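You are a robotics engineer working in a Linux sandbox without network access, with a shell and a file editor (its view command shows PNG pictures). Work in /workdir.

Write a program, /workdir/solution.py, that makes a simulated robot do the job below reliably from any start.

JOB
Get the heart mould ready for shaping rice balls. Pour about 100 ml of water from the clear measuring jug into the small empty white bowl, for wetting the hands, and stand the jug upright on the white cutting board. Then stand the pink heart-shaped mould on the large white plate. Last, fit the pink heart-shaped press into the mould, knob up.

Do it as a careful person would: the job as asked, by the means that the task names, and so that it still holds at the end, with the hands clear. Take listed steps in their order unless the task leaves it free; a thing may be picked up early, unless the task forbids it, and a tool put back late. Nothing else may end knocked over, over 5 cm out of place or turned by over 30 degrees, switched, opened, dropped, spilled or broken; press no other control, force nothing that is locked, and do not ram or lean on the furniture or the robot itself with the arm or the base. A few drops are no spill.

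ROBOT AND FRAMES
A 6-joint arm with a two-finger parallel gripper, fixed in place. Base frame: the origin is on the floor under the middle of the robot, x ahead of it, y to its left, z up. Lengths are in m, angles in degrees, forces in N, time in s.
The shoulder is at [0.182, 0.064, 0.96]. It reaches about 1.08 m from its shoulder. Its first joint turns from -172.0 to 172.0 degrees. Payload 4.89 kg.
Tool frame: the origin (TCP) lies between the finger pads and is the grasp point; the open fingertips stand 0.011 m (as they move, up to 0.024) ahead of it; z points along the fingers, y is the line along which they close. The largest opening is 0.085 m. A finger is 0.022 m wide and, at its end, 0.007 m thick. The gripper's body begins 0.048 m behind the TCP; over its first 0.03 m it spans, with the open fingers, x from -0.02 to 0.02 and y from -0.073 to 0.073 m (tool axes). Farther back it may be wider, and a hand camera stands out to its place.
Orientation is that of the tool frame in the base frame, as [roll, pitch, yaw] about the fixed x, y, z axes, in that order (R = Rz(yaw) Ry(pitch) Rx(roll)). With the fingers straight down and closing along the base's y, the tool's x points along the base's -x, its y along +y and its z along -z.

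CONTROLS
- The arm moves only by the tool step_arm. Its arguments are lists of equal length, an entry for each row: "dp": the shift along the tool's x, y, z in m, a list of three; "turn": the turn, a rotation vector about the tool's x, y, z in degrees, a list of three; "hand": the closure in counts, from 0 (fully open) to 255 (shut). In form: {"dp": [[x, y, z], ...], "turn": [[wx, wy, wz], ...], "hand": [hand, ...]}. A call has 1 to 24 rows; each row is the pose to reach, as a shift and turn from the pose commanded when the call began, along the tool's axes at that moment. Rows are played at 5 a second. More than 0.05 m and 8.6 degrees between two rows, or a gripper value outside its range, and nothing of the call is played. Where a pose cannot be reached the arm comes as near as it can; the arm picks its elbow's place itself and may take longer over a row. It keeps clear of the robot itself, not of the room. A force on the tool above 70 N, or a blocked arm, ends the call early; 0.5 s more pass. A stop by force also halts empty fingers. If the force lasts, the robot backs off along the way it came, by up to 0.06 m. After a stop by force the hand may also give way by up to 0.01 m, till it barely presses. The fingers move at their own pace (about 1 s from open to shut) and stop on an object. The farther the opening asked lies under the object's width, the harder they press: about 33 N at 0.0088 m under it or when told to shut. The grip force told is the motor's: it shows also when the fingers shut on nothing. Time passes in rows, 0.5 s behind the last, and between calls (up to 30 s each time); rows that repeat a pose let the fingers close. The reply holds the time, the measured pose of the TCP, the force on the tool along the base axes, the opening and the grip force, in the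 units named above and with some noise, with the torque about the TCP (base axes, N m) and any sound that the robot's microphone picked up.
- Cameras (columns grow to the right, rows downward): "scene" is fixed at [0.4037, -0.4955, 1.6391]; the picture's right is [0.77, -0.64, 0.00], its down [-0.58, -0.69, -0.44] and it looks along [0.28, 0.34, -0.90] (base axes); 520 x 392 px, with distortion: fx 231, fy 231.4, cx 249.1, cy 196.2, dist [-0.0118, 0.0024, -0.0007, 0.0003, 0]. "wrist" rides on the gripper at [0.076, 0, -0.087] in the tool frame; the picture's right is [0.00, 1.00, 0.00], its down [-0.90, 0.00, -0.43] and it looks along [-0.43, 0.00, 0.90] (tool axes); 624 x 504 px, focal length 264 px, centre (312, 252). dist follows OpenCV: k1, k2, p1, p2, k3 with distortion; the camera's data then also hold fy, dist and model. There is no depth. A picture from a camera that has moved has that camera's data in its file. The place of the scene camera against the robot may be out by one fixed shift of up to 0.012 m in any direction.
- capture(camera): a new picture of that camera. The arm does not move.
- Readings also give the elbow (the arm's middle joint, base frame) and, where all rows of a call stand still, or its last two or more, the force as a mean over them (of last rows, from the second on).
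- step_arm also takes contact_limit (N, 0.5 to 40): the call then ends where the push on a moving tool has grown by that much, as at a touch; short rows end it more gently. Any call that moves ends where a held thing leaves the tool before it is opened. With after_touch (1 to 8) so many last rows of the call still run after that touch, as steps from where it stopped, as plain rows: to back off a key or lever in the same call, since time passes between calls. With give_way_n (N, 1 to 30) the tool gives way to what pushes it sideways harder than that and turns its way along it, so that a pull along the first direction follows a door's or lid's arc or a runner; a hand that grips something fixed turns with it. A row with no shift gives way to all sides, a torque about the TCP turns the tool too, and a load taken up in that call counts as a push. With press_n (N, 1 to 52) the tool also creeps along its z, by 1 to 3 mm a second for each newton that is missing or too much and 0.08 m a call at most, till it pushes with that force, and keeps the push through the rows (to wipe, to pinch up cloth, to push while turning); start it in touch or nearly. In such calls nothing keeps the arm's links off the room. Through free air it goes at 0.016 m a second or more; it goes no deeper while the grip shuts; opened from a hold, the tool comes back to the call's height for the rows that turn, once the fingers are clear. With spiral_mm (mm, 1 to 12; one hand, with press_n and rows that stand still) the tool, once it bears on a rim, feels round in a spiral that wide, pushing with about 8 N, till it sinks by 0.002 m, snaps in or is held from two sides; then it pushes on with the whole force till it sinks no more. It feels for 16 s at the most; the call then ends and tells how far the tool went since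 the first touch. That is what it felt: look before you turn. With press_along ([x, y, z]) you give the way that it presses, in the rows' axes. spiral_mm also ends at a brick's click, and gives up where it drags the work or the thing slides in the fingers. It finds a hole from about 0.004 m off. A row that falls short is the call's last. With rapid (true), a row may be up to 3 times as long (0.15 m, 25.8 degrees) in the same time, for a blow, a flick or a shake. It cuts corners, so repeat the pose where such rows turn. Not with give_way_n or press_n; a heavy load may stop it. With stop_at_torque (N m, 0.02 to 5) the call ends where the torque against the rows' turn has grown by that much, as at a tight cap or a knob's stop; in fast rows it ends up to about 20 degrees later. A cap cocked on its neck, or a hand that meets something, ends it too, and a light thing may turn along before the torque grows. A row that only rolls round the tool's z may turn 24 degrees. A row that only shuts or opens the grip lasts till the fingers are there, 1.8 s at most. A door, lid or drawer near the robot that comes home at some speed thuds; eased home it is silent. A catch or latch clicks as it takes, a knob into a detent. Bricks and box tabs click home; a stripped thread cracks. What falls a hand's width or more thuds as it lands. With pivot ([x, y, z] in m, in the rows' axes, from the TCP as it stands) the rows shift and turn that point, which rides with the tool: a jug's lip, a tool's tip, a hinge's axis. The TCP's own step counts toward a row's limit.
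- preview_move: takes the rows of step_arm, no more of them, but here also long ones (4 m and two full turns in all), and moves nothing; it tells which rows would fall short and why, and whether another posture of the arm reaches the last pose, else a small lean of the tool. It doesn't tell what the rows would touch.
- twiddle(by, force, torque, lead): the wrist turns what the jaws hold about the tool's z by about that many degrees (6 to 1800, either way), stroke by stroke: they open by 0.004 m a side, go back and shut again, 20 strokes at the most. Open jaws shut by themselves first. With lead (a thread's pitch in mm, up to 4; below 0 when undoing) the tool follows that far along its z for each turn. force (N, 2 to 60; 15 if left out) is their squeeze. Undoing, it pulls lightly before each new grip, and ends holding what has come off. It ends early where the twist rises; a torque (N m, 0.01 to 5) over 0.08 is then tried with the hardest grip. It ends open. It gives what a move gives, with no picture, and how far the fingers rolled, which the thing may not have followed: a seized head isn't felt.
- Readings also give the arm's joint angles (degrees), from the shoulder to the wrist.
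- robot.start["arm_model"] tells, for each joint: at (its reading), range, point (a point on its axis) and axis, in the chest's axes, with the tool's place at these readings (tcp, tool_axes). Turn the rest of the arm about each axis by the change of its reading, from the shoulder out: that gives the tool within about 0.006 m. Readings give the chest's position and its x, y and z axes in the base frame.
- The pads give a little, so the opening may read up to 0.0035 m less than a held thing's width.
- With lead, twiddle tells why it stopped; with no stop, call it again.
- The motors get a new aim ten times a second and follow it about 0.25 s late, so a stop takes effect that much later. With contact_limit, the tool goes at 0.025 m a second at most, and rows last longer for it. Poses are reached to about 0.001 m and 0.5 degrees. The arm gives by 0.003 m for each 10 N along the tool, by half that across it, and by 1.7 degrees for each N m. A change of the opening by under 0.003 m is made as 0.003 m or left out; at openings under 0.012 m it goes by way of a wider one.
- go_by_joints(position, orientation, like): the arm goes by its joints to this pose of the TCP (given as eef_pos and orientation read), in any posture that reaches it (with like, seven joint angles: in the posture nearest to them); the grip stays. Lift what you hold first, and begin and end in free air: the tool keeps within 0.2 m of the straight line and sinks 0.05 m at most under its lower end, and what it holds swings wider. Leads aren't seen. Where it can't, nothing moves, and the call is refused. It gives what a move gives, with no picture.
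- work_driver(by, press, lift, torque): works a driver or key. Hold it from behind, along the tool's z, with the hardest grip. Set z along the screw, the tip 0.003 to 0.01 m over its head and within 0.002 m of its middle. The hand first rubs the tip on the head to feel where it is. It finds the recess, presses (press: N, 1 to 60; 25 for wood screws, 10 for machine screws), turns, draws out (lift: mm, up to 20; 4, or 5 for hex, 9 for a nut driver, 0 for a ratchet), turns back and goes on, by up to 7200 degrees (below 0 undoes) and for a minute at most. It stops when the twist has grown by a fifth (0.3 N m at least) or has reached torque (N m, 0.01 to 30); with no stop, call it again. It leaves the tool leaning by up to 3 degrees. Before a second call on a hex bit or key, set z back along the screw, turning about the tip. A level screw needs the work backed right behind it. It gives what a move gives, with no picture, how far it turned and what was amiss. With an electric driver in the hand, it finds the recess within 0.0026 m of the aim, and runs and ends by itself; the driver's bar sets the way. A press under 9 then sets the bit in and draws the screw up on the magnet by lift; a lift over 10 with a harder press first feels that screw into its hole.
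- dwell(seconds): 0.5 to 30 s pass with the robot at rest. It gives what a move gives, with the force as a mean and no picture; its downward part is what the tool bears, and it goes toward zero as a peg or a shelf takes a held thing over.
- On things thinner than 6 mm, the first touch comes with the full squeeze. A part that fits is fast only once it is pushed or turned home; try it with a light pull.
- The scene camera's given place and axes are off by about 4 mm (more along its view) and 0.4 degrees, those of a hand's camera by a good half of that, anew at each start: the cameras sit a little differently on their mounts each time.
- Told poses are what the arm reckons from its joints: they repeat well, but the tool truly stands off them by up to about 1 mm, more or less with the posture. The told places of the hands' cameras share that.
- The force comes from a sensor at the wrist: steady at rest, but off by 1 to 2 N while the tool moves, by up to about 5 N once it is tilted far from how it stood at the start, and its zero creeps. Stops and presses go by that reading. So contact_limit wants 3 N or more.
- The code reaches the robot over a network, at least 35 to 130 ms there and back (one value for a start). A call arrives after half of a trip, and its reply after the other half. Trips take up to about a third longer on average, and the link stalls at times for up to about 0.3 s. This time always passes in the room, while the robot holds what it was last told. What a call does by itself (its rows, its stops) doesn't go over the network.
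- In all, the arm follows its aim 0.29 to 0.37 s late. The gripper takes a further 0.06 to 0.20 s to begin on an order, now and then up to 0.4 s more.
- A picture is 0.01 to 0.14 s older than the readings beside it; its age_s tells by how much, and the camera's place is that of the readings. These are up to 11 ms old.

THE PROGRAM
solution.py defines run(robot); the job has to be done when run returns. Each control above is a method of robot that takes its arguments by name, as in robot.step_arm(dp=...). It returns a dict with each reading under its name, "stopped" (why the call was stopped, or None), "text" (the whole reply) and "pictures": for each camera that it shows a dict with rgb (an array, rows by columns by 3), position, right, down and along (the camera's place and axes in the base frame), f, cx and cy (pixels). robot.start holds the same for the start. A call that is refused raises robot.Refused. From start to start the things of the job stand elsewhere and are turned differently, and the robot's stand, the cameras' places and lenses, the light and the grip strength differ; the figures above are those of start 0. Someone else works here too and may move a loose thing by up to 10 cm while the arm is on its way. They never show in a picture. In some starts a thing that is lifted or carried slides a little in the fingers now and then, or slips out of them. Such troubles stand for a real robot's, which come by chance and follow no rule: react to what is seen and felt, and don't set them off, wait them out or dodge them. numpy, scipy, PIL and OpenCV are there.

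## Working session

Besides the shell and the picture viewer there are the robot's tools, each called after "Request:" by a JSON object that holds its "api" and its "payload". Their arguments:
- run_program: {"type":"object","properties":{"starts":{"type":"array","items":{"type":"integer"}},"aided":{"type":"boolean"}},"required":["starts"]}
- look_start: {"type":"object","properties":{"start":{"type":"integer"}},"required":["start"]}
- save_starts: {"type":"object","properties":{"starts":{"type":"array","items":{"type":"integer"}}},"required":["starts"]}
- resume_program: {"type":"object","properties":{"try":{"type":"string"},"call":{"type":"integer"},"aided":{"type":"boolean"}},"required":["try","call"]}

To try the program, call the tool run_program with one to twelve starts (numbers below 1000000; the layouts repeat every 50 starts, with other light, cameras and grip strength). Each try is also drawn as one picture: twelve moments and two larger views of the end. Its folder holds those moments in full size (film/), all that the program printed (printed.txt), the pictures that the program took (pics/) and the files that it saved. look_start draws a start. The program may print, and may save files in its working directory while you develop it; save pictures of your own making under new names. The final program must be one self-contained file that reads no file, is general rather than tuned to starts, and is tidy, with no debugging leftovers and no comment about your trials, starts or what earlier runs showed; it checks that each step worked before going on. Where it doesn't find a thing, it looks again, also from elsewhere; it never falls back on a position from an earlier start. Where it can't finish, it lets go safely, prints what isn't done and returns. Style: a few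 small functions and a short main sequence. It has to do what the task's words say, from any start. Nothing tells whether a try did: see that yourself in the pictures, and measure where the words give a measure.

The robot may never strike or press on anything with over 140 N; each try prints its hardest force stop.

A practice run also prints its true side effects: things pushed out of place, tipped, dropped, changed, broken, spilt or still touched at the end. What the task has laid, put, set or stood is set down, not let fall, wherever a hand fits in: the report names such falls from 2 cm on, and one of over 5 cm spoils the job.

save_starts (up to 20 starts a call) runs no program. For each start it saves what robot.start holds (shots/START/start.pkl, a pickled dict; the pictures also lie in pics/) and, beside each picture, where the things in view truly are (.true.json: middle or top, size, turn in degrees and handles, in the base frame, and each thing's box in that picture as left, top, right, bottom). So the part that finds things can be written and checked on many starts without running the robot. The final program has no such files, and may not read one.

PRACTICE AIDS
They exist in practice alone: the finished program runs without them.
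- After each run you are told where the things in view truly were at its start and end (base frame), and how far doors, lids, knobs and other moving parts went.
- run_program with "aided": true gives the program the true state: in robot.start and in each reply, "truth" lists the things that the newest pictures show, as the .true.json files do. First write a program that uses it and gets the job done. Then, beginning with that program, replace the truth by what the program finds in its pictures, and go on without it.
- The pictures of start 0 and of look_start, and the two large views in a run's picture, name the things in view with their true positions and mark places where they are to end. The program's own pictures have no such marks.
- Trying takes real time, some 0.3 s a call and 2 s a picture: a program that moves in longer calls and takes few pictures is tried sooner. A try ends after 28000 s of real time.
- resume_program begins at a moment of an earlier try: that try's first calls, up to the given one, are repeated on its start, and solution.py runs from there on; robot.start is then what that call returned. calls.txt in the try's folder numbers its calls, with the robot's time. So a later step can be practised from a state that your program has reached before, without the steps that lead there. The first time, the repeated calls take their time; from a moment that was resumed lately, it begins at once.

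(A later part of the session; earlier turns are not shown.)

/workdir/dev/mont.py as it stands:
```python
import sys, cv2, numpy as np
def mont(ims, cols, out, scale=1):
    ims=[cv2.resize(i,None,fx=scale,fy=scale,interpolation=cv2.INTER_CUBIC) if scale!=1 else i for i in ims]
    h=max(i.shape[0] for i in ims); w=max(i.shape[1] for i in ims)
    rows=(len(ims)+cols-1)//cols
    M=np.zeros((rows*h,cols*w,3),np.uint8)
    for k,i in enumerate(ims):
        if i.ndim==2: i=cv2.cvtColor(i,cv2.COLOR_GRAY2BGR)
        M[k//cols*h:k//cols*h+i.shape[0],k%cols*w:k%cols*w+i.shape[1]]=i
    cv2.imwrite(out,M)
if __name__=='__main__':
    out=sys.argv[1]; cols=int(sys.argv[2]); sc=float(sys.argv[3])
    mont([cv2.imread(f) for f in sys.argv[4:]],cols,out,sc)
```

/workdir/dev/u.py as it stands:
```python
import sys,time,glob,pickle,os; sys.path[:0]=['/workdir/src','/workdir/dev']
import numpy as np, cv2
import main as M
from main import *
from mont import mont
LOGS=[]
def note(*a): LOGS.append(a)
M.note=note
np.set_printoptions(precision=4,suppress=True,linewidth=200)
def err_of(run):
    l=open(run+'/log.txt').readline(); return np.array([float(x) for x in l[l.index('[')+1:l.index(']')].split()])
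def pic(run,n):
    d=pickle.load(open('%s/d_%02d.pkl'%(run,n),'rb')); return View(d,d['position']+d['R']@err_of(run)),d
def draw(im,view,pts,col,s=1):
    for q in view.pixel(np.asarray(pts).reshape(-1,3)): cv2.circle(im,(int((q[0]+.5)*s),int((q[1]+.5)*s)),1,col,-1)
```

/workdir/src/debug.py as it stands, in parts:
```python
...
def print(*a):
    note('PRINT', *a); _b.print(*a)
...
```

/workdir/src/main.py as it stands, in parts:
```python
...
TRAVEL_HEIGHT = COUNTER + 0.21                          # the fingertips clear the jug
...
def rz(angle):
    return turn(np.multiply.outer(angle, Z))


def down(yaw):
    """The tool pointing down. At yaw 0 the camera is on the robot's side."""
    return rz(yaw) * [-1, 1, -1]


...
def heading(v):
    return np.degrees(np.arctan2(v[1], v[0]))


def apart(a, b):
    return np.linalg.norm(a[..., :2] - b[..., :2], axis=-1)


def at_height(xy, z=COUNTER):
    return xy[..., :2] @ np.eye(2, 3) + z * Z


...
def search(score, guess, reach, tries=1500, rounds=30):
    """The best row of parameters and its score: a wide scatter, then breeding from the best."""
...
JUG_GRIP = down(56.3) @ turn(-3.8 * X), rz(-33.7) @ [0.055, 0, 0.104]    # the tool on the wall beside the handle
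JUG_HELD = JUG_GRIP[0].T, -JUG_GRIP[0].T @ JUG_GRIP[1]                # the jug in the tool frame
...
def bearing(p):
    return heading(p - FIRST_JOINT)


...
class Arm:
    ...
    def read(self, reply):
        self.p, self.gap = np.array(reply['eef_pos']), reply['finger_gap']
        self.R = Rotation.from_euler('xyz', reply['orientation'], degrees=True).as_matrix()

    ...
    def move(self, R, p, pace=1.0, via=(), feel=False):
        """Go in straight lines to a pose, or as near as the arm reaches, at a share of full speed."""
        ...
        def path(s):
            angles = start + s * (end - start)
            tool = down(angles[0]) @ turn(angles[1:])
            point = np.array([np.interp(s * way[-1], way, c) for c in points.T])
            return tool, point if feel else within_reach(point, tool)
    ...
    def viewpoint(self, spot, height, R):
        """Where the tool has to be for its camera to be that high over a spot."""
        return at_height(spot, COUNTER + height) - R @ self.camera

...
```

Request:
{"api": "run_program", "payload": {"starts": [112,116,73,126]}}

```text
start 112: the program ran to its end; ended at 213 s after 322 calls; force stops 0; side effects: none; picture: runs/031_start112/film.png
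truly, at the start (base frame, m): measuring jug middle [0.495, -0.267, 0.972], turned -173.0 degrees; small rice bowl middle [0.474, -0.059, 0.93], turned 6.0 degrees; board top [0.815, 0.08, 0.911], turned -88.0 degrees; heart rice mould middle [0.439, 0.092, 0.918], turned 41.0 degrees; serving plate top [0.73, -0.26, 0.906], turned -89.0 degrees; heart rice press middle [0.495, 0.24, 0.928], turned 144.0 degrees; heart mould top [0.438, 0.093, 0.9], turned 41.0 degrees
truly, at the end (base frame, m): measuring jug middle [0.821, 0.067, 0.983], turned -60.0 degrees; small rice bowl middle [0.474, -0.059, 0.93], turned 6.0 degrees; board top [0.815, 0.08, 0.911], turned -88.0 degrees; heart rice mould middle [0.729, -0.259, 0.924], turned 26.0 degrees; serving plate top [0.73, -0.26, 0.906], turned -89.0 degrees; heart rice press middle [0.728, -0.259, 0.934], turned 25.0 degrees; heart mould top [0.728, -0.258, 0.906], turned 26.0 degrees; serving plate middle [0.73, -0.26, 0.91], turned -89.0 degrees; lunch box catch middle [0.973, -0.32, 0.944], turned to 0.0 degrees (shut 0.0, open 100.0); dip dish middle [0.93, -0.195, 0.913], turned -90.0 degrees; lunch box lid middle [1.047, -0.315, 0.967], turned to -0.0 degrees (shut 0.0, open 105.0); lunch box middle [1.05, -0.315, 0.921], turned -86.0 degrees; nori strip middle [1.048, -0.135, 0.905], its own corners [[1.0, -0.119, 0.904], [1.0, -0.151, 0.904], [1.095, -0.151, 0.904], [1.095, -0.119, 0.904]], 100% lying open; nori strip middle [1.05, -0.085, 0.905], its own corners [[1.004, -0.064, 0.904], [1.001, -0.097, 0.904], [1.096, -0.106, 0.904], [1.099, -0.073, 0.904]], 100% lying open; nori tray middle [1.05, -0.085, 0.906], turned -93.0 degrees; right unit drawer middle [0.627, -0.2, 0.78], slid to 0.0 (shut 0.0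, open 0.475)
truly, parts that move: right unit drawer slides from 0 (shut) to 475 (open) mm: 0 at the start, 0 to 0 on the way, 0 at the end; lunch box catch turns from 0 (shut) to 100 (open) degrees: 0 at the start, 0 to 0 on the way, 0 at the end; lunch box lid turns from 0 (shut) to 105 (open) degrees: -0 at the start, -0 to -0 on the way, -0 at the end
Done, with about 100 ml in the bowl.

start 116: the program ran to its end; ended at 175 s after 97 calls; force stops 0; side effects: none; picture: runs/031_start116/film.png
truly, at the start (base frame, m): measuring jug middle [0.469, -0.237, 0.972], turned 73.0 degrees; small rice bowl middle [0.545, 0.055, 0.93], turned -107.0 degrees; board top [0.815, 0.13, 0.911], turned -89.0 degrees; heart rice mould middle [0.482, 0.23, 0.918], turned 5.0 degrees; serving plate top [0.743, -0.225, 0.906], turned 165.0 degrees; heart rice press middle [0.432, 0.455, 0.928], turned -98.0 degrees; heart mould top [0.482, 0.231, 0.9], turned 5.0 degrees
truly, at the end (base frame, m): measuring jug middle [0.823, 0.115, 0.983], turned -60.0 degrees; small rice bowl middle [0.545, 0.055, 0.93], turned -107.0 degrees; board top [0.815, 0.13, 0.911], turned -89.0 degrees; heart rice mould middle [0.747, -0.228, 0.924], turned -65.0 degrees; serving plate top [0.743, -0.225, 0.906], turned 165.0 degrees; heart rice press middle [0.747, -0.229, 0.934], turned -65.0 degrees; heart mould top [0.748, -0.228, 0.906], turned -65.0 degrees; serving plate middle [0.743, -0.225, 0.91], turned 165.0 degrees; lunch box catch middle [0.973, -0.271, 0.944], turned to 0.0 degrees (shut 0.0, open 100.0); dip dish middle [0.93, -0.145, 0.913], turned -90.0 degrees; lunch box lid middle [1.047, -0.265, 0.967], turned to -0.0 degrees (shut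 0.0, open 105.0); lunch box middle [1.05, -0.265, 0.921], turned -86.0 degrees; nori strip middle [1.048, -0.085, 0.905], its own corners [[1.0, -0.069, 0.904], [1.0, -0.102, 0.904], [1.095, -0.102, 0.904], [1.095, -0.069, 0.904]], 100% lying open; nori strip middle [1.05, -0.035, 0.905], its own corners [[1.004, -0.015, 0.904], [1.001, -0.047, 0.904], [1.096, -0.056, 0.904], [1.099, -0.023, 0.904]], 100% lying open; nori tray middle [1.05, -0.035, 0.906], turned -93.0 degrees; right unit drawer middle [0.627, -0.15, 0.78], slid to 0.0 (shut 0.0, open 0.475)
truly, parts that move: right unit drawer slides from 0 (shut) to 475 (open) mm: 0 at the start, 0 to 0 on the way, 0 at the end; right middle cupboard door turns from 0 (shut) to 108 (open) degrees: 0 at the start, 0 to 0 on the way, 0 at the end; lunch box catch turns from 0 (shut) to 100 (open) degrees: 0 at the start, 0 to 0 on the way, 0 at the end; lunch box lid turns from 0 (shut) to 105 (open) degrees: -0 at the start, -0 to -0 on the way, -0 at the end
Done, with about 103 ml in the bowl.

start 73: the program ran to its end; ended at 177 s after 216 calls; force stops 0; side effects: none; picture: runs/031_start73/film.png
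truly, at the start (base frame, m): measuring jug middle [0.535, -0.173, 0.972], turned -105.0 degrees; small rice bowl middle [0.446, 0.021, 0.93], turned -10.0 degrees; board top [0.815, 0.08, 0.911], turned -89.0 degrees; heart rice mould middle [0.578, 0.183, 0.918], turned 124.0 degrees; serving plate top [0.758, -0.293, 0.906], turned -174.0 degrees; heart rice press middle [0.462, 0.408, 0.928], turned 130.0 degrees; heart mould top [0.577, 0.183, 0.9], turned 124.0 degrees; serving plate middle [0.758, -0.293, 0.91], turned -174.0 degrees; right unit drawer middle [0.627, -0.2, 0.78], slid to 0.0 (shut 0.0, open 0.475)
truly, at the end (base frame, m): measuring jug middle [0.824, 0.067, 0.983], turned -60.0 degrees; small rice bowl middle [0.446, 0.021, 0.93], turned -10.0 degrees; board top [0.815, 0.08, 0.911], turned -89.0 degrees; heart rice mould middle [0.761, -0.294, 0.924], turned 110.0 degrees; serving plate top [0.758, -0.293, 0.906], turned -174.0 degrees; heart rice press middle [0.762, -0.293, 0.934], turned 110.0 degrees; heart mould top [0.76, -0.294, 0.906], turned 110.0 degrees; serving plate middle [0.758, -0.293, 0.91], turned -174.0 degrees; lunch box catch middle [0.973, -0.321, 0.944], turned to 0.0 degrees (shut 0.0, open 100.0); dip dish middle [0.93, -0.195, 0.913], turned -90.0 degrees; lunch box lid middle [1.047, -0.315, 0.967], turned to -0.0 degrees (shut 0.0, open 105.0); lunch box middle [1.05, -0.315, 0.921], turned -86.0 degrees; right unit drawer middle [0.627, -0.2, 0.78], slid to 0.0 (shut 0.0, open 0.475); nori strip middle [1.048, -0.135, 0.905], its own corners [[1.0, -0.119, 0.904], [1.0, -0.152, 0.904], [1.095, -0.152, 0.904], [1.095, -0.119, 0.904]], 100% lying open; nori strip middle [1.05, -0.085, 0.905], its own corners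 [[1.004, -0.065, 0.904], [1.001, -0.097, 0.904], [1.096, -0.106, 0.904], [1.099, -0.073, 0.904]], 100% lying open; nori tray middle [1.05, -0.085, 0.906], turned -93.0 degrees
truly, parts that move: right unit drawer slides from 0 (shut) to 475 (open) mm: 0 at the start, 0 to 0 on the way, 0 at the end; lunch box catch turns from 0 (shut) to 100 (open) degrees: 0 at the start, 0 to 0 on the way, 0 at the end; lunch box lid turns from 0 (shut) to 105 (open) degrees: -0 at the start, -0 to -0 on the way, -0 at the end
Done, with about 104 ml in the bowl.

start 126: the program ran to its end; ended at 184 s after 165 calls; force stops 0; side effects: none; picture: runs/031_start126/film.png
truly, at the start (base frame, m): measuring jug middle [0.526, -0.239, 0.972], turned 108.0 degrees; small rice bowl middle [0.423, 0.009, 0.93], turned 76.0 degrees; board top [0.765, 0.08, 0.911], turned -89.0 degrees; heart rice mould middle [0.467, 0.194, 0.918], turned 95.0 degrees; serving plate top [0.798, -0.367, 0.906], turned -99.0 degrees; heart rice press middle [0.397, 0.383, 0.928], turned 122.0 degrees; heart mould top [0.466, 0.194, 0.9], turned 95.0 degrees
truly, at the end (base frame, m): measuring jug middle [0.774, 0.066, 0.983], turned -60.0 degrees; small rice bowl middle [0.423, 0.009, 0.93], turned 76.0 degrees; board top [0.765, 0.08, 0.911], turned -89.0 degrees; heart rice mould middle [0.797, -0.366, 0.924], turned 21.0 degrees; serving plate top [0.798, -0.367, 0.906], turned -99.0 degrees; heart rice press middle [0.797, -0.367, 0.934], turned 20.0 degrees; heart mould top [0.797, -0.366, 0.906], turned 21.0 degrees; serving plate middle [0.798, -0.367, 0.91], turned -99.0 degrees; lunch box catch middle [0.923, -0.321, 0.944], turned to 0.0 degrees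 (shut 0.0, open 100.0); lunch box lid middle [0.997, -0.315, 0.967], turned to -0.0 degrees (shut 0.0, open 105.0); dip dish middle [0.88, -0.195, 0.913], turned -90.0 degrees; lunch box middle [1.0, -0.315, 0.921], turned -86.0 degrees; right unit drawer middle [0.577, -0.2, 0.78], slid to 0.0 (shut 0.0, open 0.475)
truly, parts that move: lunch box catch turns from 0 (shut) to 100 (open) degrees: 0 at the start, 0 to 0 on the way, 0 at the end; right unit drawer slides from 0 (shut) to 475 (open) mm: 0 at the start, 0 to 0 on the way, 0 at the end; right middle cupboard door turns from 0 (shut) to 108 (open) degrees: 0 at the start, 0 to 0 on the way, 0 at the end; lunch box lid turns from 0 (shut) to 105 (open) degrees: -0 at the start, -0 to -0 on the way, -0 at the end
Done, with about 99 ml in the bowl.
```

```bash
cd /workdir && grep -v "jug held" runs/031_start112/log.txt | cut -c1-130; for s in 73 126 116; do echo == $s; grep -E "PRINT|board|bowl water|rim 0.059|route|inserted" runs/031_start$s/log.txt | cut -c1-110; done
```

```text
   0.0 c0 p-1 mount [-0.0002  0.0002 -0.0006] 0.556
   0.0 c0 p-1 STEP survey
  14.3 c31 p27 rim 0.059 [ 0.4743 -0.0584] 0.642
  14.3 c31 p27 rim 0.100 [ 0.7318 -0.2594] 0.862
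  14.3 c31 p27 board [ 0.814   0.08   91.5088] 0.933
  14.3 c31 p27 spot [ 0.5105 -0.2648] 0.430
  14.3 c31 p27 best [0.4393 0.0941 0.9   ] 41.018 0.998
  14.3 c31 p27 best [0.4393 0.0941 0.9   ] 41.018 0.998
  14.3 c31 p27 best [0.4952 0.2408 0.9   ] 144.515 0.914
  14.3 c31 p27 rim 0.107 [0.8145 0.5501] 0.320
  14.3 c31 p27 clutter [array([0.8854, 0.3619, 0.92  ])]
  14.3 c31 p27 STEP pour_water
  24.9 c44 p39 spot [ 0.5102 -0.2641] 0.742
  24.9 c44 p39 jug [   0.5098   -0.2637 -171.9063] 0.537
  33.0 c52 p45 jug [   0.51     -0.2641 -171.824 ] 0.490
  38.0 c55 p47 jug [   0.5108   -0.2644 -172.0301] 0.201
  40.7 c56 p47 gap 0.003
  43.4 c57 p47 level [ 0.5103 -0.264   0.0346  0.0508] 0.402
  45.7 c70 p59 rim 0.059 [ 0.4733 -0.0581] 0.886
  45.7 c70 p59 POURED 0 tilt 0 water 221.593
  68.0 c92 p74 rim 0.059 [ 0.4738 -0.0577] 0.845
  68.0 c116 p98 bowl water [ 0.4737 -0.0577  0.0208] 0.779
  68.0 c116 p98 POURED 48.248 tilt 65.006 water 227.841
  94.7 c138 p113 rim 0.059 [ 0.4737 -0.0581] 0.799
  94.7 c162 p137 bowl water [ 0.4737 -0.0579  0.0299] 0.555
  94.7 c162 p137 POURED 100.291 tilt 69.573 water 226.131
  94.7 c162 p137 STEP stand_jug
 105.9 c175 p149 board [ 0.8132  0.0809 91.6364] 0.774
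 113.8 c177 p149   stopped stopped in row 14: the force on the tool changed b [0.8108, 0.0264, 1.0156] [-0.1, 0.0, -2.5] 0.003
 113.8 c177 p149 set down [0.0007 0.0005 0.0008]
 118.5 c192 p161 jug [  0.8143   0.0784 -58.316 ] 0.239
 118.5 c192 p161 STEP stand_mould
 125.2 c206 p173 best [0.4402 0.0908 0.9   ] 41.307 0.976
 131.2 c211 p176 in place 0.946
 134.6 c213 p177 in place 0.970
 136.9 c214 p177 gap 0.003
 138.7 c215 p177 route [0.5322 0.0717 0.5907 0.0291] 0.066 8
 143.8 c228 p189 rim 0.100 [ 0.7302 -0.2588] 0.337
 151.0 c230 p189   stopped stopped in row 14: the force on the tool changed b [0.7207, -0.282, 0.9368] [0.1, -0.3, 0.7] 0.003
 151.0 c230 p189 set down [-0.0003 -0.0001  0.0008]
 157.6 c246 p201 best [ 0.7292 -0.2587  0.906 ] 25.808 0.998
 157.6 c246 p201 rim 0.100 [ 0.7299 -0.2596] 0.920
 157.6 c246 p201 STEP fit_press
 161.3 c259 p213 best [ 0.7294 -0.2589  0.906 ] 26.054 0.999
 161.3 c259 p213 mould floor 0.018
 161.3 c259 p213 rim 0.100 [ 0.7304 -0.2595] 0.959
 168.0 c272 p225 best [0.4909 0.2304 0.9   ] 48.443 0.345
 168.0 c272 p225 best [0.4961 0.2402 0.9   ] 144.359 0.848
 168.0 c272 p225 knob [-0.0025 -0.001   0.047 ] 0.627
 174.9 c284 p235 in place 0.756
 179.6 c286 p236 in place 0.659
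 181.8 c287 p236 gap 0.026
 183.5 c288 p236 route [ 0.664  -0.0368  0.8    -0.1767] 0.026 2
 191.7 c303 p248 press held [ 0.3784 -0.4992 -0.0285 -1.6374 -0.1568  0.9408] 0.993
 191.7 c303 p248 best [ 0.7293 -0.2588  0.906 ] 26.002 0.996
 191.7 c303 p248 rim 0.100 [ 0.7295 -0.2589] 0.648
 196.7 c304 p248 above [0.     0.0009 0.0604] [-0.182  -0.5021  0.2809]
 198.0 c305 p248 above [-0.0002 -0.0005  0.0471] [ 0.1232  0.201  -0.215 ]
 203.2 c306 p248   stopped stopped in row 23: the force on the tool changed b [0.7284, -0.2579, 0.9677] [0.0, -0.7, 0.6] 0.026
 203.2 c306 p248 inserted [ 0.0002 -0.0001 -0.0003]
 210.7 c322 p260 best [ 0.7305 -0.2598  0.906 ] 25.855 0.998
 210.7 c322 p260 mould floor 0.231
 210.7 c322 p260 knob [-0.0022  0.0021  0.047 ] 1.195
 210.7 c322 p260 PRINT Done, with about 100 ml in the bowl.
== 73
   9.9 c18 p14 rim 0.059 [0.4481 0.0215] 0.896
   9.9 c18 p14 board [ 0.8168  0.0824 91.6278] 0.997
  35.5 c37 p26 rim 0.059 [0.4472 0.0193] 0.940
  55.2 c59 p41 rim 0.059 [0.4466 0.0191] 0.919
  55.2 c74 p56 bowl water [0.4457 0.0191 0.0197] 0.796
  77.0 c91 p66 rim 0.059 [0.4466 0.0188] 0.926
  77.0 c106 p81 bowl water [0.4455 0.0193 0.0304] 0.581
  83.4 c119 p93 board [ 0.8158  0.0794 91.7827] 0.987
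 111.1 c145 p107 route [0.6056 0.1192 0.6332 0.0227] 0.086 0
 149.7 c184 p132 route [ 0.6671 -0.0475  0.8    -0.1301] 0.025 1
 168.9 c202 p144 inserted [ 0.0009 -0.0001 -0.0004]
 175.8 c216 p154 PRINT Done, with about 104 ml in the bowl.
== 126
   8.4 c12 p8 rim 0.059 [0.4244 0.0081] 0.810
   8.4 c12 p8 board [ 0.7646  0.0748 91.0747] 0.997
  42.1 c37 p25 rim 0.059 [0.4236 0.0091] 0.963
  62.7 c49 p30 rim 0.059 [0.4236 0.0093] 0.949
  62.7 c56 p37 bowl water [0.4235 0.0091 0.0189] 0.792
  83.0 c67 p41 rim 0.059 [0.4233 0.0092] 0.939
  83.0 c70 p44 bowl water [0.4231 0.0091 0.0297] 0.665
  87.9 c80 p53 board [ 0.7672  0.0795 91.2413] 0.950
 115.3 c108 p69 route [ 0.544   0.0881  0.7789 -0.3563] 0.084 0
 157.9 c150 p96 route [ 0.4563  0.3563  0.7151 -0.3685] 0.040 0
 176.0 c160 p100 inserted [ 0.     -0.0003  0.0002]
 183.7 c165 p101 PRINT Done, with about 99 ml in the bowl.
== 116
   7.6 c6 p2 rim 0.059 [0.5454 0.0535] 0.947
   7.6 c6 p2 board [ 0.8146  0.1279 91.1654] 0.991
  44.0 c18 p6 rim 0.059 [0.5441 0.0539] 0.969
  63.0 c29 p10 rim 0.059 [0.5447 0.0542] 0.972
  63.0 c31 p12 bowl water [0.5445 0.0542 0.0208] 0.923
  82.7 c43 p17 rim 0.059 [0.5443 0.0543] 0.970
  82.7 c46 p20 bowl water [0.544  0.0545 0.0303] 0.789
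  87.4 c48 p21 board [ 0.8151  0.1277 91.3084] 0.918
 112.8 c64 p25 route [0.6308 0.1693 0.6567 0.0939] 0.057 11
 150.0 c84 p31 route [ 0.7461 -0.0669  0.8    -0.0975] 0.026 1
 168.7 c91 p32 inserted [ 0.0002 -0.0004  0.001 ]
 174.8 c97 p34 PRINT Done, with about 103 ml in the bowl.
```

```bash
cd /workdir && python - <<'E'
import re,glob,numpy as np
f=lambda s:np.array([float(x) for x in s.split()])
n=0
for r in sorted(glob.glob('runs/0[123]*')):
    try: L=open(r+'/log.txt').read().split('\n')
    except: continue
    if any('INJECT' in l for l in L): continue
    n+=1
    last={}; step=''
    for l in L:
        if 'STEP' in l: step=l.split()[-1]
        for key,pat,th in (('bowl',r'rim 0.059 \[(.*?)\] (\S+)',.6),('plate',r'rim 0.100 \[(.*?)\] (\S+)',.6),('board',r'board \[(.*?)\] (\S+)',.8)):
            m=re.search(pat,l)
            if m and float(m.group(2))>th:
                p=f(m.group(1))[:2]; t=float(l.split()[0])
                if key in last and np.linalg.norm(p-last[key][0])>0.012: print(r[5:],key,'moved %.3f'%np.linalg.norm(p-last[key][0]),'between',last[key][1:],(t,step))
                last[key]=(p,t,step)
print(n)
E
grep -h "PRINT" runs/02[4569]_*/log.txt runs/031*/log.txt | grep -v Done | cut -d' ' -f2- | sed 's/.*PRINT//' | sort | uniq -c
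```

```text
029_start116 bowl moved 0.023 between (7.8, 'survey') (44.8, 'pour_water')
114
      1  Not done: the jug on the board, the mould on the plate, the press in the mould
      1  Not done: the mould on the plate, the press in the mould
      6  fit_press: it has moved, or something is in the way
      2  fit_press: the press or the mould is not seen well
      2  fit_press: what was held slipped
      2  pour_water: the jug has slid too far in the fingers
      4  stand_jug: it met no support
      4  stand_jug: the jug is not to be seen
      5  stand_mould: it has moved, or something is in the way
      7  stand_mould: the mould is not to be seen
      1  stand_mould: what was held slipped
      1  survey: not all the things are to be seen
```

View /workdir/runs/031_start112/film.png

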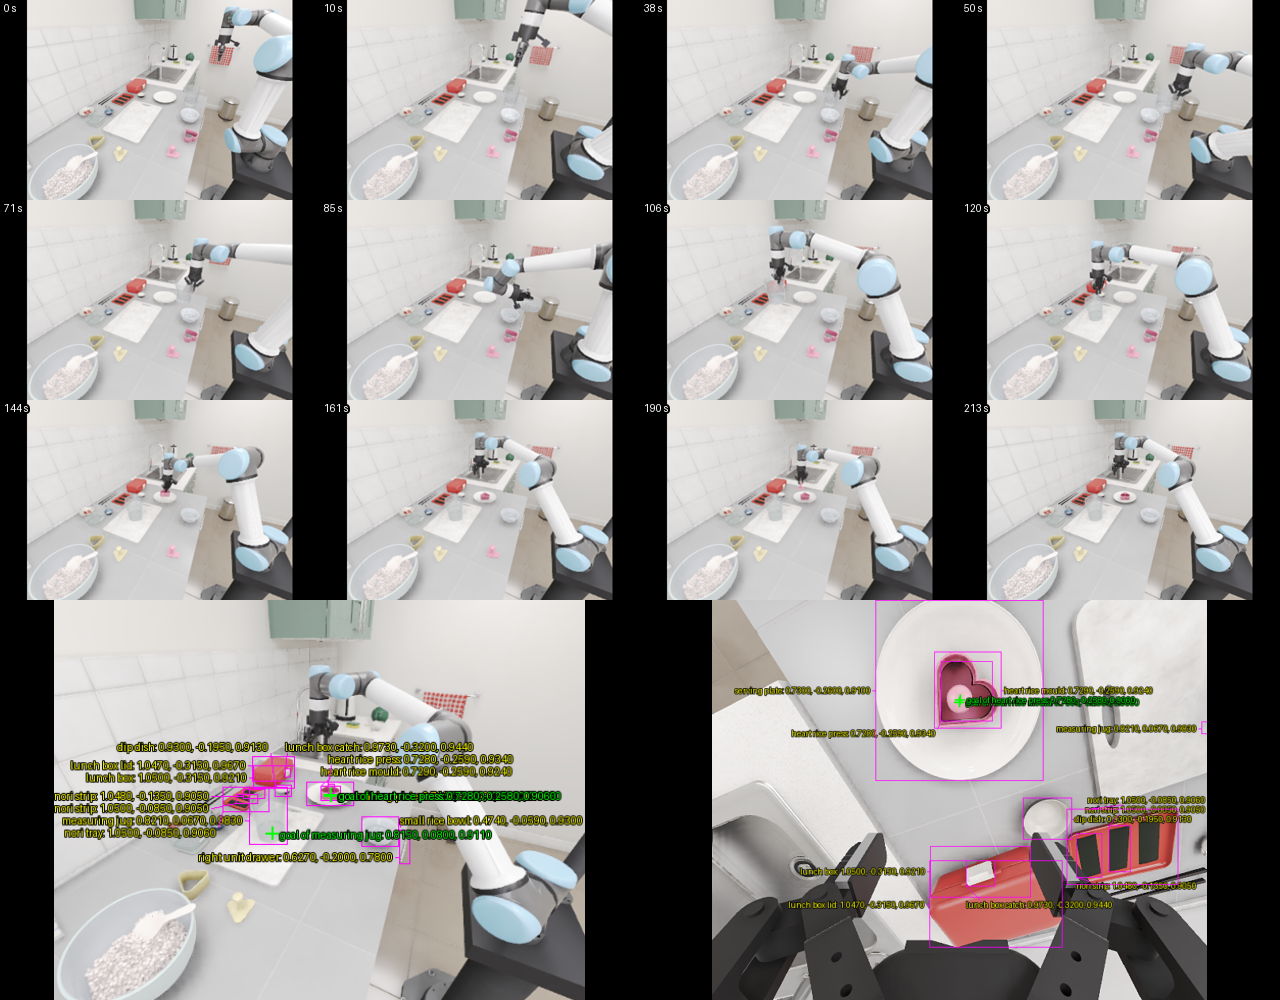

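```bash
cd /workdir && sed -n 1,26p runs/029_start116/log.txt | cut -c1-150; sed -n 12,24p runs/029_start116/calls.txt | cut -c1-250; ls runs/029_start116 | grep -v pkl; grep -h "jug held" runs/0[123]*/log.txt | sed 's/.*\[//; s/\].*//' | awk '{print int($6/3)*3}' | sort -n | uniq -c | tr '\n' ';'; python - <<'E'
import sys; sys.path.insert(0,'dev')
from u import *
r='runs/029_start116'
mont([pic(r,n)[1]['rgb'][...,::-1] for n in (3,4,5,6)]+[cv2.imread(r+'/film/01_24s.png'),cv2.imread(r+'/film/02_51s.png')],3,'view/a.png',0.9)
for n in range(3,9): d=pic(r,n)[1]; print(n,d['tcp'],heading(-d['R'][:,0]))
E
```

```text
   0.0 c0 p-1 mount [-0.0008  0.0002  0.0025] 0.654
   0.0 c0 p-1 STEP survey
   7.8 c6 p2 rim 0.059 [0.5453 0.0538] 0.944
   7.8 c6 p2 rim 0.100 [ 0.7438 -0.2279] 0.959
   7.8 c6 p2 board [ 0.8139  0.1257 91.8204] 0.999
   7.8 c6 p2 spot [ 0.4655 -0.253 ] 0.576
   7.8 c6 p2 best [0.483  0.2284 0.9   ] 4.916 0.997
   7.8 c6 p2 best [0.483  0.2284 0.9   ] 4.916 0.997
   7.8 c6 p2 best [0.4326 0.4536 0.9   ] -97.843 0.995
   7.8 c6 p2 rim 0.107 [ 0.6714 -0.2087] 0.420
   7.8 c6 p2 clutter [array([0.7208, 0.4073, 0.92  ]), array([0.8863, 0.4111, 0.92  ])]
   7.8 c6 p2 STEP pour_water
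  17.9 c8 p3 spot [ 0.4645 -0.2519] 0.767
  17.9 c8 p3 jug [ 0.4648 -0.2517 73.9844] 0.618
  25.5 c11 p4 jug [ 0.4658 -0.2511 73.5568] 0.546
  29.5 c13 p5 jug [ 0.4647 -0.2509 73.3453] 0.203
  31.7 c14 p5 gap 0.003
  34.2 c15 p5 level [ 0.465  -0.2515  0.0328  0.0504] 0.425
  44.8 c18 p6 rim 0.059 [0.5492 0.0765] 0.970
  46.1 c20 p7 rim 0.059 [0.5483 0.0768] 0.948
  46.1 c20 p7 jug held [ 0.2101  0.5302  0.6002  0.141  -0.0556 41.5123] 0.224
  46.1 c20 p7 POURED 0 tilt 0 water 208.726
  46.1 c20 p7 PRINT pour_water: the jug has slid too far in the fingers
  59.4 c25 p7   stopped stopped in row 14: the force on the tool changed b [0.4138, -0.2269, 1.0461] [0.4, -1.0, -2.7] 0.003
  59.4 c25 p7 set down [0.0001 0.0003 0.0007]
  62.7 c27 p7 STEP pour_water
12 29.5 s step_arm
13 29.6 s capture
14 31.7 s step_arm
15 34.2 s step_arm
16 39.6 s step_arm
17 44.8 s step_arm
18 44.9 s capture
19 46.1 s step_arm
20 46.2 s capture
21 48.1 s dwell
22 51.4 s step_arm
23 54.6 s step_arm
24 56.1 s step_arm
calls.txt
film
film.png
log.txt
pics
printed.txt
solution.py
    710 0;    111 3;    111 6;     73 9;     57 12;     24 15;     25 18;     17 21;     17 24;      3 27;      8 30;      2 33;      1 39;3 [ 0.5292 -0.2919  1.1855] -31.700000000000006
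4 [ 0.5064 -0.2166  1.0796] 130.5
5 [ 0.5067 -0.2158  1.0033] 129.9
6 [ 0.5873 -0.0196  1.105 ] -73.60000000000001
7 [0.5945 0.0056 1.1056] -71.1
8 [ 0.5288 -0.2927  1.1854] -31.80000000000001
```

View /workdir/view/a.png

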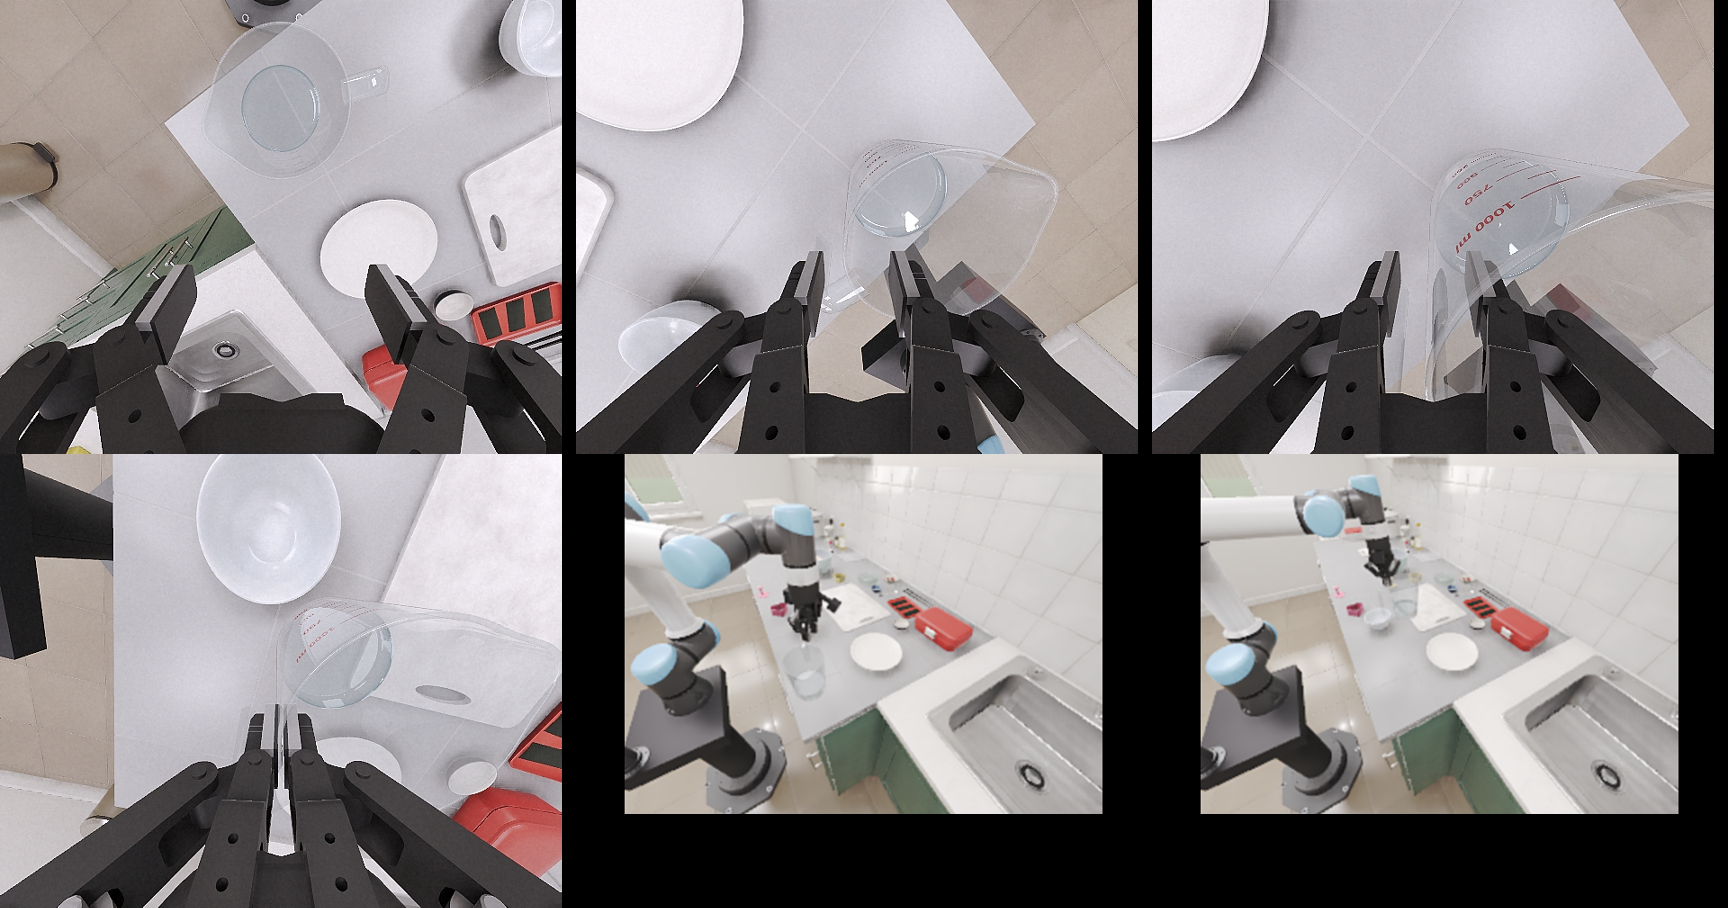

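```bash
cd /workdir && python - <<'E'
import re,glob,numpy as np
f=lambda s:np.array([float(x) for x in s.split()])
n=0
for r in sorted(glob.glob('runs/0[0123]*')):
    try: L=open(r+'/log.txt').read().split('\n')
    except: continue
    if any('INJECT' in l for l in L): continue
    out=[];mx=0;step=''
    for l in L:
        if not l.strip(): continue
        try: t=float(l.split()[0])
        except: continue
        if 'STEP' in l: step=l.split()[-1]
        if step not in('pour_water','stand_jug'): continue
        m=re.search(r'jug held \[(.*?)\]',l)
        if m: v=f(m.group(1))[-1]; mx=max(mx,v); out.append('%.0f:%.0f'%(t-t0,v))
        if ' gap ' in l: t0=t; out.append('GRIP')
        m=re.search(r'set down \[(.*?)\]',l)
        if m: v=f(m.group(1))[-1]*1000; mx=max(mx,v); out.append('%.0f:SET+%.0f'%(t-t0,v))
        if 'slipped' in l: out.append('SLIPPED'); mx=99
    if out: n+=1
    if mx>4: print(r[5:],' '.join(out))
print(n)
E
```

```text
016_start14 GRIP 12:2 18:2 21:2 23:2 32:7 38:12 42:9 43:9 51:11 59:SET+9
016_start9 GRIP SLIPPED GRIP 5:4 11:2 15:4 16:4 24:4 30:3 34:4 35:3 43:10 52:SET+15
017_start10 GRIP 12:9 22:9 26:9 27:9 36:9 46:13 50:13 52:13 60:12 70:12 74:12 76:12 84:12 97:SET+-0
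017_start11 GRIP 6:2 16:7 21:7 22:7 30:7 41:7 45:8 46:8 55:12 65:14 69:16 71:16 79:19 92:SET+7
017_start14 GRIP 12:3 22:4 25:8 27:8 35:8 45:11 49:11 51:11 59:10 72:SET+-2
017_start18 GRIP 7:11 17:10 21:9 22:9 30:9 41:9 45:9 46:9 55:13 68:SET+6
017_start5 GRIP 5:11 15:13 19:13 21:13 29:13 39:13 43:13 45:13 SLIPPED
017_start55 GRIP SLIPPED GRIP SLIPPED GRIP 5:2 15:5 19:5 21:5 29:7 39:10 43:11 45:10 53:11 66:SET+1
017_start57 GRIP 11:2 21:7 25:7 27:7 35:7 45:11 49:11 51:11 59:11 73:SET+-2
017_start7 GRIP 11:3 21:2 25:6 27:5 35:12 46:13 50:12 51:13 59:12 74:SET+-2
018_start11 GRIP 6:-1 12:8 16:8 18:7 26:10 32:12 35:12 37:12 45:10 55:SET+2
018_start18 GRIP 7:-1 13:12 17:12 18:12 26:4 32:18 36:18 37:18 45:16 51:30 55:30 57:30 65:22 75:SET+1
018_start5 GRIP 5:-1 11:7 15:8 16:-0 24:-1 30:8 34:8 36:8 43:8 49:8 53:8 55:8 62:-1 73:SET+3
018_start55 GRIP 5:-1 11:8 14:7 16:8 24:4 30:14 34:15 35:14 43:4 53:SET+3
019_start16 GRIP 13:1 18:1 22:1 24:1 32:5 38:5 42:5 44:5 52:5 62:SET+-0
019_start18 GRIP 7:5 13:13 17:13 18:12 26:14 32:20 36:19 38:19 46:19 52:20 56:20 57:20 65:19 75:SET+4
019_start20 GRIP 6:0 11:1 15:1 17:0 25:4 30:4 34:4 36:4 44:4 50:4 54:7 55:7 63:9 69:10 73:9 75:9 82:9 92:SET+1
019_start27 GRIP 4:-0 10:-0 14:0 16:0 23:-0 29:-0 33:0 35:-0 42:-0 53:SET+6
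019_start28 GRIP SLIPPED GRIP 5:5 11:6 15:5 16:6 24:5 30:6 34:6 36:6 44:6 54:SET+-2
019_start5 GRIP 5:5 11:8 15:7 17:8 24:7 31:7 35:8 36:7 44:7 54:SET+6
019_start6 GRIP 9:0 15:1 20:1 21:1 29:7 35:7 39:7 41:7 49:6 59:SET+12
019_start61 GRIP 6:-1 12:3 16:3 17:3 25:3 31:3 35:4 36:3 44:6 54:SET+5
019_start9 GRIP 5:5 10:5 14:5 16:5 24:14 30:21 34:21 35:21 43:21 53:SET+3
020_start15 GRIP 12:9 17:16 21:16 23:16 31:16 38:21 42:21 43:21 51:21 61:SET+0
020_start17 GRIP 5:0 11:1 15:1 16:1 24:-0 30:4 34:4 36:3 43:3 53:SET+12
020_start18 GRIP 7:30 18:SET+10 GRIP 5:34 16:SET+-1 GRIP 5:6 10:7 14:11 16:11 24:10 31:11 35:11 36:11 44:16 51:16 55:16 56:16 64:16 75:SET+-0
020_start19 GRIP 12:1 18:4 22:4 24:4 32:4 38:4 42:4 44:4 52:4 64:SET+0
020_start21 GRIP 13:7 19:11 23:12 24:11 32:17 38:17 42:17 44:17 52:17 62:SET+5
020_start28 GRIP 5:3 11:6 15:6 17:6 24:6 31:9 35:9 36:8 44:8 55:SET+5
024_start53 GRIP 8:-0 13:-0 17:0 19:0 26:-0 32:0 36:0 38:0 46:5 56:SET+1
024_start60 GRIP 12:7 18:14 22:14 24:14 33:13 39:19 43:19 45:18 53:19 60:25 64:27 66:26 74:31 85:SET+-1
024_start62 GRIP 5:25 11:25 15:25 16:25 25:25 31:31 35:32 37:32 45:31 56:SET+9
025_start68 GRIP 7:5 13:9 17:9 18:9 27:12 33:12 37:12 39:12 47:18 54:18 58:18 60:18 68:18 79:SET+1
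025_start69 GRIP 12:35 25:SET+10 GRIP 6:0 11:1 15:1 17:1 24:0 31:1 35:1 36:1 44:0 50:0 54:0 56:0 64:4 70:4 74:4 76:4 84:4 94:SET+0
025_start70 GRIP 5:-0 11:-0 15:0 16:0 24:-0 30:6 34:6 35:6 43:6 49:6 52:6 54:6 62:6 72:SET+-1
026_start100 GRIP 8:7 17:7 21:8 22:8 30:10 40:10 43:10 45:10 53:10 68:SET+5
026_start101 GRIP 5:8 14:7 18:8 19:8 27:8 37:13 41:13 42:13 50:13 64:SET+4
026_start102 GRIP 6:25 15:25 19:25 21:25 29:25 39:25 44:25 45:25 53:25 68:SET+-0
026_start104 GRIP 5:23 14:24 19:24 20:23 28:24 39:24 43:24 45:24 53:24 68:SET+-1
026_start77 GRIP 4:-0 13:0 17:-0 19:0 26:-1 36:0 40:-0 41:-0 49:-1 63:SET+5
029_start102 GRIP 6:0 12:3 16:5 18:5 26:5 32:11 36:12 38:11 46:11 58:SET+6
029_start103 GRIP 8:-1 14:1 18:0 19:0 27:0 34:0 38:0 39:1 47:-0 57:SET+7
029_start114 GRIP 12:6 18:6 22:8 23:8 32:8 38:9 42:8 43:9 52:8 61:SET+1
029_start116 GRIP 14:42 28:SET+1 GRIP 6:1 11:1 15:1 17:1 25:1 31:4 35:5 36:5 45:7 54:SET+9
031_start116 GRIP 13:5 19:5 23:6 24:6 32:13 38:13 42:13 44:13 52:12 62:SET+-0
96
```

```bash
cd /workdir && export OMP_NUM_THREADS=1 && cat > dev/sweep.py <<'E'
import sys; sys.path.insert(0,'dev')
from u import *
import re
f=lambda s:np.array([float(x) for x in s.split()])
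class A(Arm):
    def __init__(s): s.camera=np.array([0.076,0,-0.087]); s.track=[]; s.held=JUG_HELD
    def play(s,poses,feel=False):
        s.track+=[p+R@JUG_HELD[1] for R,p in poses]; s.R,s.p=poses[-1]; return False
seen=set()
for r in sorted(glob.glob('runs/02[4569]_*')):
    k=int(r.split('start')[1])%50
    if k in seen: continue
    seen.add(k)
    L=open(r+'/log.txt').read()
    bowl=at_height(f(re.findall(r'rim 0.059 \[(.*?)\]',L)[-1])); j=f(re.findall(r' jug \[(.*?)\]',L.split(' gap ')[0])[-1]); foot=at_height(j); h=j[2]
    res=[]
    for opt in range(4):
        a=A(); a.R=rz(h)@JUG_GRIP[0]; a.p=at_height(foot+rz(h)@JUG_GRIP[1],TRAVEL_HEIGHT)
        R=down(bearing(bowl)-80); p=a.viewpoint(bowl+R@[-0.008,0.02,0],0.29,R)
        if opt==1: a.move(R,a.p,.65)
        if opt==2: a.move(R,(a.p+p)/2,.65)
        if opt==3: a.move(R,at_height(foot-R@JUG_HELD[1],a.p[2]),.65)
        a.move(R,p,.65); T=np.array(a.track)
        res.append('%.3f (x %.2f y %.2f n %d)'%(apart(T,bowl).min(),T[:,0].min(),T[:,1].min(),len(T)))
    print(k,'jug',foot[:2].round(2),'d %.2f'%apart(foot,bowl),' '.join(res))
E
python dev/sweep.py; for r in 016_start9 017_start55 019_start28; do grep -B3 -A3 slipped runs/$r/log.txt | cut -c1-150 | head -8; done
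```

```text
0 jug [ 0.49 -0.4 ] d 0.19 0.108 (x 0.49 y -0.40 n 23) 0.108 (x 0.49 y -0.47 n 30) 0.108 (x 0.49 y -0.40 n 27) 0.108 (x 0.49 y -0.40 n 28)
1 jug [ 0.58 -0.29] d 0.21 0.108 (x 0.58 y -0.28 n 7) 0.108 (x 0.57 y -0.30 n 9) 0.108 (x 0.58 y -0.28 n 8) 0.108 (x 0.58 y -0.29 n 9)
2 jug [ 0.52 -0.3 ] d 0.17 0.108 (x 0.52 y -0.30 n 12) 0.108 (x 0.52 y -0.35 n 18) 0.108 (x 0.52 y -0.30 n 16) 0.108 (x 0.52 y -0.31 n 16)
3 jug [ 0.44 -0.36] d 0.31 0.108 (x 0.45 y -0.36 n 23) 0.108 (x 0.44 y -0.36 n 30) 0.108 (x 0.45 y -0.36 n 27) 0.108 (x 0.44 y -0.38 n 33)
4 jug [ 0.47 -0.26] d 0.20 0.108 (x 0.47 y -0.25 n 7) 0.108 (x 0.46 y -0.26 n 10) 0.108 (x 0.47 y -0.25 n 8) 0.108 (x 0.47 y -0.26 n 10)
6 jug [ 0.43 -0.26] d 0.21 0.108 (x 0.44 y -0.26 n 26) 0.108 (x 0.44 y -0.26 n 30) 0.108 (x 0.44 y -0.26 n 29) 0.108 (x 0.43 y -0.28 n 32)
8 jug [ 0.51 -0.31] d 0.27 0.108 (x 0.52 y -0.30 n 9) 0.108 (x 0.50 y -0.32 n 12) 0.108 (x 0.51 y -0.30 n 10) 0.108 (x 0.51 y -0.31 n 12)
9 jug [ 0.51 -0.34] d 0.28 0.108 (x 0.51 y -0.33 n 8) 0.108 (x 0.51 y -0.34 n 15) 0.108 (x 0.51 y -0.33 n 12) 0.108 (x 0.51 y -0.34 n 16)
10 jug [ 0.46 -0.33] d 0.40 0.108 (x 0.46 y -0.33 n 38) 0.108 (x 0.46 y -0.33 n 50) 0.108 (x 0.46 y -0.33 n 45) 0.108 (x 0.44 y -0.33 n 52)
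12 jug [ 0.51 -0.27] d 0.21 0.108 (x 0.51 y -0.26 n 7) 0.108 (x 0.51 y -0.26 n 12) 0.108 (x 0.51 y -0.26 n 10) 0.108 (x 0.51 y -0.27 n 13)
13 jug [ 0.48 -0.22] d 0.22 0.108 (x 0.49 y -0.21 n 28) 0.108 (x 0.49 y -0.24 n 35) 0.108 (x 0.49 y -0.21 n 32) 0.108 (x 0.48 y -0.22 n 36)
14 jug [ 0.5  -0.21] d 0.37 0.108 (x 0.48 y -0.21 n 38) 0.108 (x 0.49 y -0.21 n 49) 0.108 (x 0.49 y -0.21 n 44) 0.108 (x 0.47 y -0.21 n 51)
15 jug [ 0.53 -0.27] d 0.35 0.108 (x 0.52 y -0.26 n 36) 0.108 (x 0.53 y -0.26 n 47) 0.108 (x 0.53 y -0.26 n 42) 0.108 (x 0.51 y -0.27 n 48)
16 jug [ 0.47 -0.25] d 0.32 0.089 (x 0.46 y -0.25 n 44) 0.108 (x 0.45 y -0.25 n 53) 0.108 (x 0.46 y -0.25 n 49) 0.108 (x 0.43 y -0.25 n 56)
17 jug [ 0.53 -0.3 ] d 0.30 0.108 (x 0.53 y -0.29 n 10) 0.108 (x 0.53 y -0.33 n 16) 0.108 (x 0.53 y -0.29 n 12) 0.108 (x 0.53 y -0.30 n 15)
18 jug [ 0.51 -0.28] d 0.24 0.108 (x 0.52 y -0.27 n 17) 0.108 (x 0.52 y -0.28 n 22) 0.108 (x 0.52 y -0.28 n 20) 0.108 (x 0.51 y -0.28 n 24)
19 jug [ 0.52 -0.3 ] d 0.36 0.108 (x 0.52 y -0.30 n 38) 0.108 (x 0.52 y -0.30 n 49) 0.108 (x 0.52 y -0.30 n 44) 0.108 (x 0.51 y -0.30 n 50)
20 jug [ 0.52 -0.33] d 0.35 0.108 (x 0.53 y -0.31 n 12) 0.108 (x 0.52 y -0.32 n 23) 0.108 (x 0.53 y -0.32 n 18) 0.108 (x 0.52 y -0.33 n 24)
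21 jug [ 0.48 -0.25] d 0.23 0.081 (x 0.47 y -0.25 n 44) 0.108 (x 0.47 y -0.25 n 49) 0.108 (x 0.47 y -0.25 n 47) 0.108 (x 0.45 y -0.25 n 51)
22 jug [ 0.48 -0.28] d 0.29 0.101 (x 0.47 y -0.27 n 42) 0.108 (x 0.47 y -0.27 n 50) 0.108 (x 0.47 y -0.27 n 47) 0.108 (x 0.45 y -0.28 n 52)
23 jug [ 0.54 -0.16] d 0.20 0.108 (x 0.53 y -0.15 n 7) 0.108 (x 0.53 y -0.19 n 13) 0.108 (x 0.53 y -0.16 n 11) 0.108 (x 0.53 y -0.16 n 12)
24 jug [ 0.54 -0.23] d 0.25 0.108 (x 0.54 y -0.22 n 17) 0.108 (x 0.54 y -0.27 n 26) 0.108 (x 0.54 y -0.23 n 22) 0.108 (x 0.54 y -0.23 n 25)
25 jug [ 0.45 -0.26] d 0.18 0.088 (x 0.45 y -0.26 n 34) 0.108 (x 0.45 y -0.28 n 39) 0.108 (x 0.45 y -0.26 n 37) 0.108 (x 0.45 y -0.26 n 41)
26 jug [ 0.53 -0.25] d 0.29 0.108 (x 0.51 y -0.25 n 26) 0.108 (x 0.51 y -0.25 n 33) 0.108 (x 0.51 y -0.25 n 30) 0.108 (x 0.51 y -0.27 n 34)
5 jug [ 0.41 -0.24] d 0.22 0.108 (x 0.42 y -0.23 n 8) 0.108 (x 0.41 y -0.27 n 16) 0.108 (x 0.42 y -0.24 n 13) 0.108 (x 0.41 y -0.24 n 15)
7 jug [ 0.44 -0.43] d 0.27 0.108 (x 0.44 y -0.42 n 34) 0.108 (x 0.44 y -0.47 n 43) 0.108 (x 0.44 y -0.42 n 39) 0.108 (x 0.44 y -0.43 n 42)
27 jug [ 0.53 -0.32] d 0.20 0.108 (x 0.54 y -0.31 n 5) 0.108 (x 0.53 y -0.32 n 10) 0.108 (x 0.54 y -0.31 n 8) 0.108 (x 0.53 y -0.32 n 11)
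28 jug [ 0.57 -0.25] d 0.25 0.108 (x 0.57 y -0.24 n 10) 0.108 (x 0.57 y -0.25 n 18) 0.108 (x 0.57 y -0.24 n 15) 0.108 (x 0.57 y -0.25 n 19)
29 jug [ 0.46 -0.29] d 0.26 0.108 (x 0.46 y -0.28 n 19) 0.108 (x 0.46 y -0.34 n 29) 0.108 (x 0.46 y -0.28 n 25) 0.108 (x 0.46 y -0.29 n 28)
11 jug [ 0.45 -0.3 ] d 0.36 0.108 (x 0.46 y -0.28 n 13) 0.108 (x 0.45 y -0.32 n 20) 0.108 (x 0.46 y -0.29 n 14) 0.108 (x 0.45 y -0.30 n 20)
  27.1 c13 p5 jug [   0.5074   -0.3421 -181.2633] 0.193
  29.2 c14 p5 gap 0.051
  31.3 c15 p5   stopped stopped in row 8: the held thing left the tool; th [0.4341, -0.3429, 1.0981] [0.2, -0.4, -0.2] 0.003
  31.3 c15 p5 PRINT pour_water: what was held slipped
  36.5 c18 p5 STEP pour_water
  38.8 c20 p6 spot [ 0.5021 -0.353 ] 0.742
  38.8 c20 p6 jug [   0.5026   -0.3516 -189.5415] 0.620
--
  24.5 c13 p5 jug [   0.4118   -0.2402 -106.1717] 0.192
  26.7 c14 p5 gap 0.051
  28.6 c15 p5   stopped stopped in row 7: the held thing left the tool; th [0.3927, -0.3122, 1.085] [-0.7, 0.1, -0.2] 0.022
  28.6 c15 p5 PRINT pour_water: what was held slipped
  33.6 c18 p5 STEP pour_water
  35.1 c20 p6 spot [ 0.4056 -0.2411] 0.757
  35.1 c20 p6 jug [  0.4052  -0.242  -97.981 ] 0.699
--
  28.4 c13 p5 jug [   0.5666   -0.2499 -179.2368] 0.199
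  30.8 c14 p5 gap 0.004
  33.0 c15 p5   stopped stopped in row 9: the held thing left the tool; th [0.5215, -0.2195, 1.11] [-0.6, 0.0, 0.2] 0.000
  33.0 c15 p5 PRINT pour_water: what was held slipped
  38.0 c18 p5 STEP pour_water
  41.5 c20 p6 spot [ 0.5649 -0.245 ] 0.692
  41.5 c20 p6 jug [  0.5643  -0.2448 182.6366] 0.640
```

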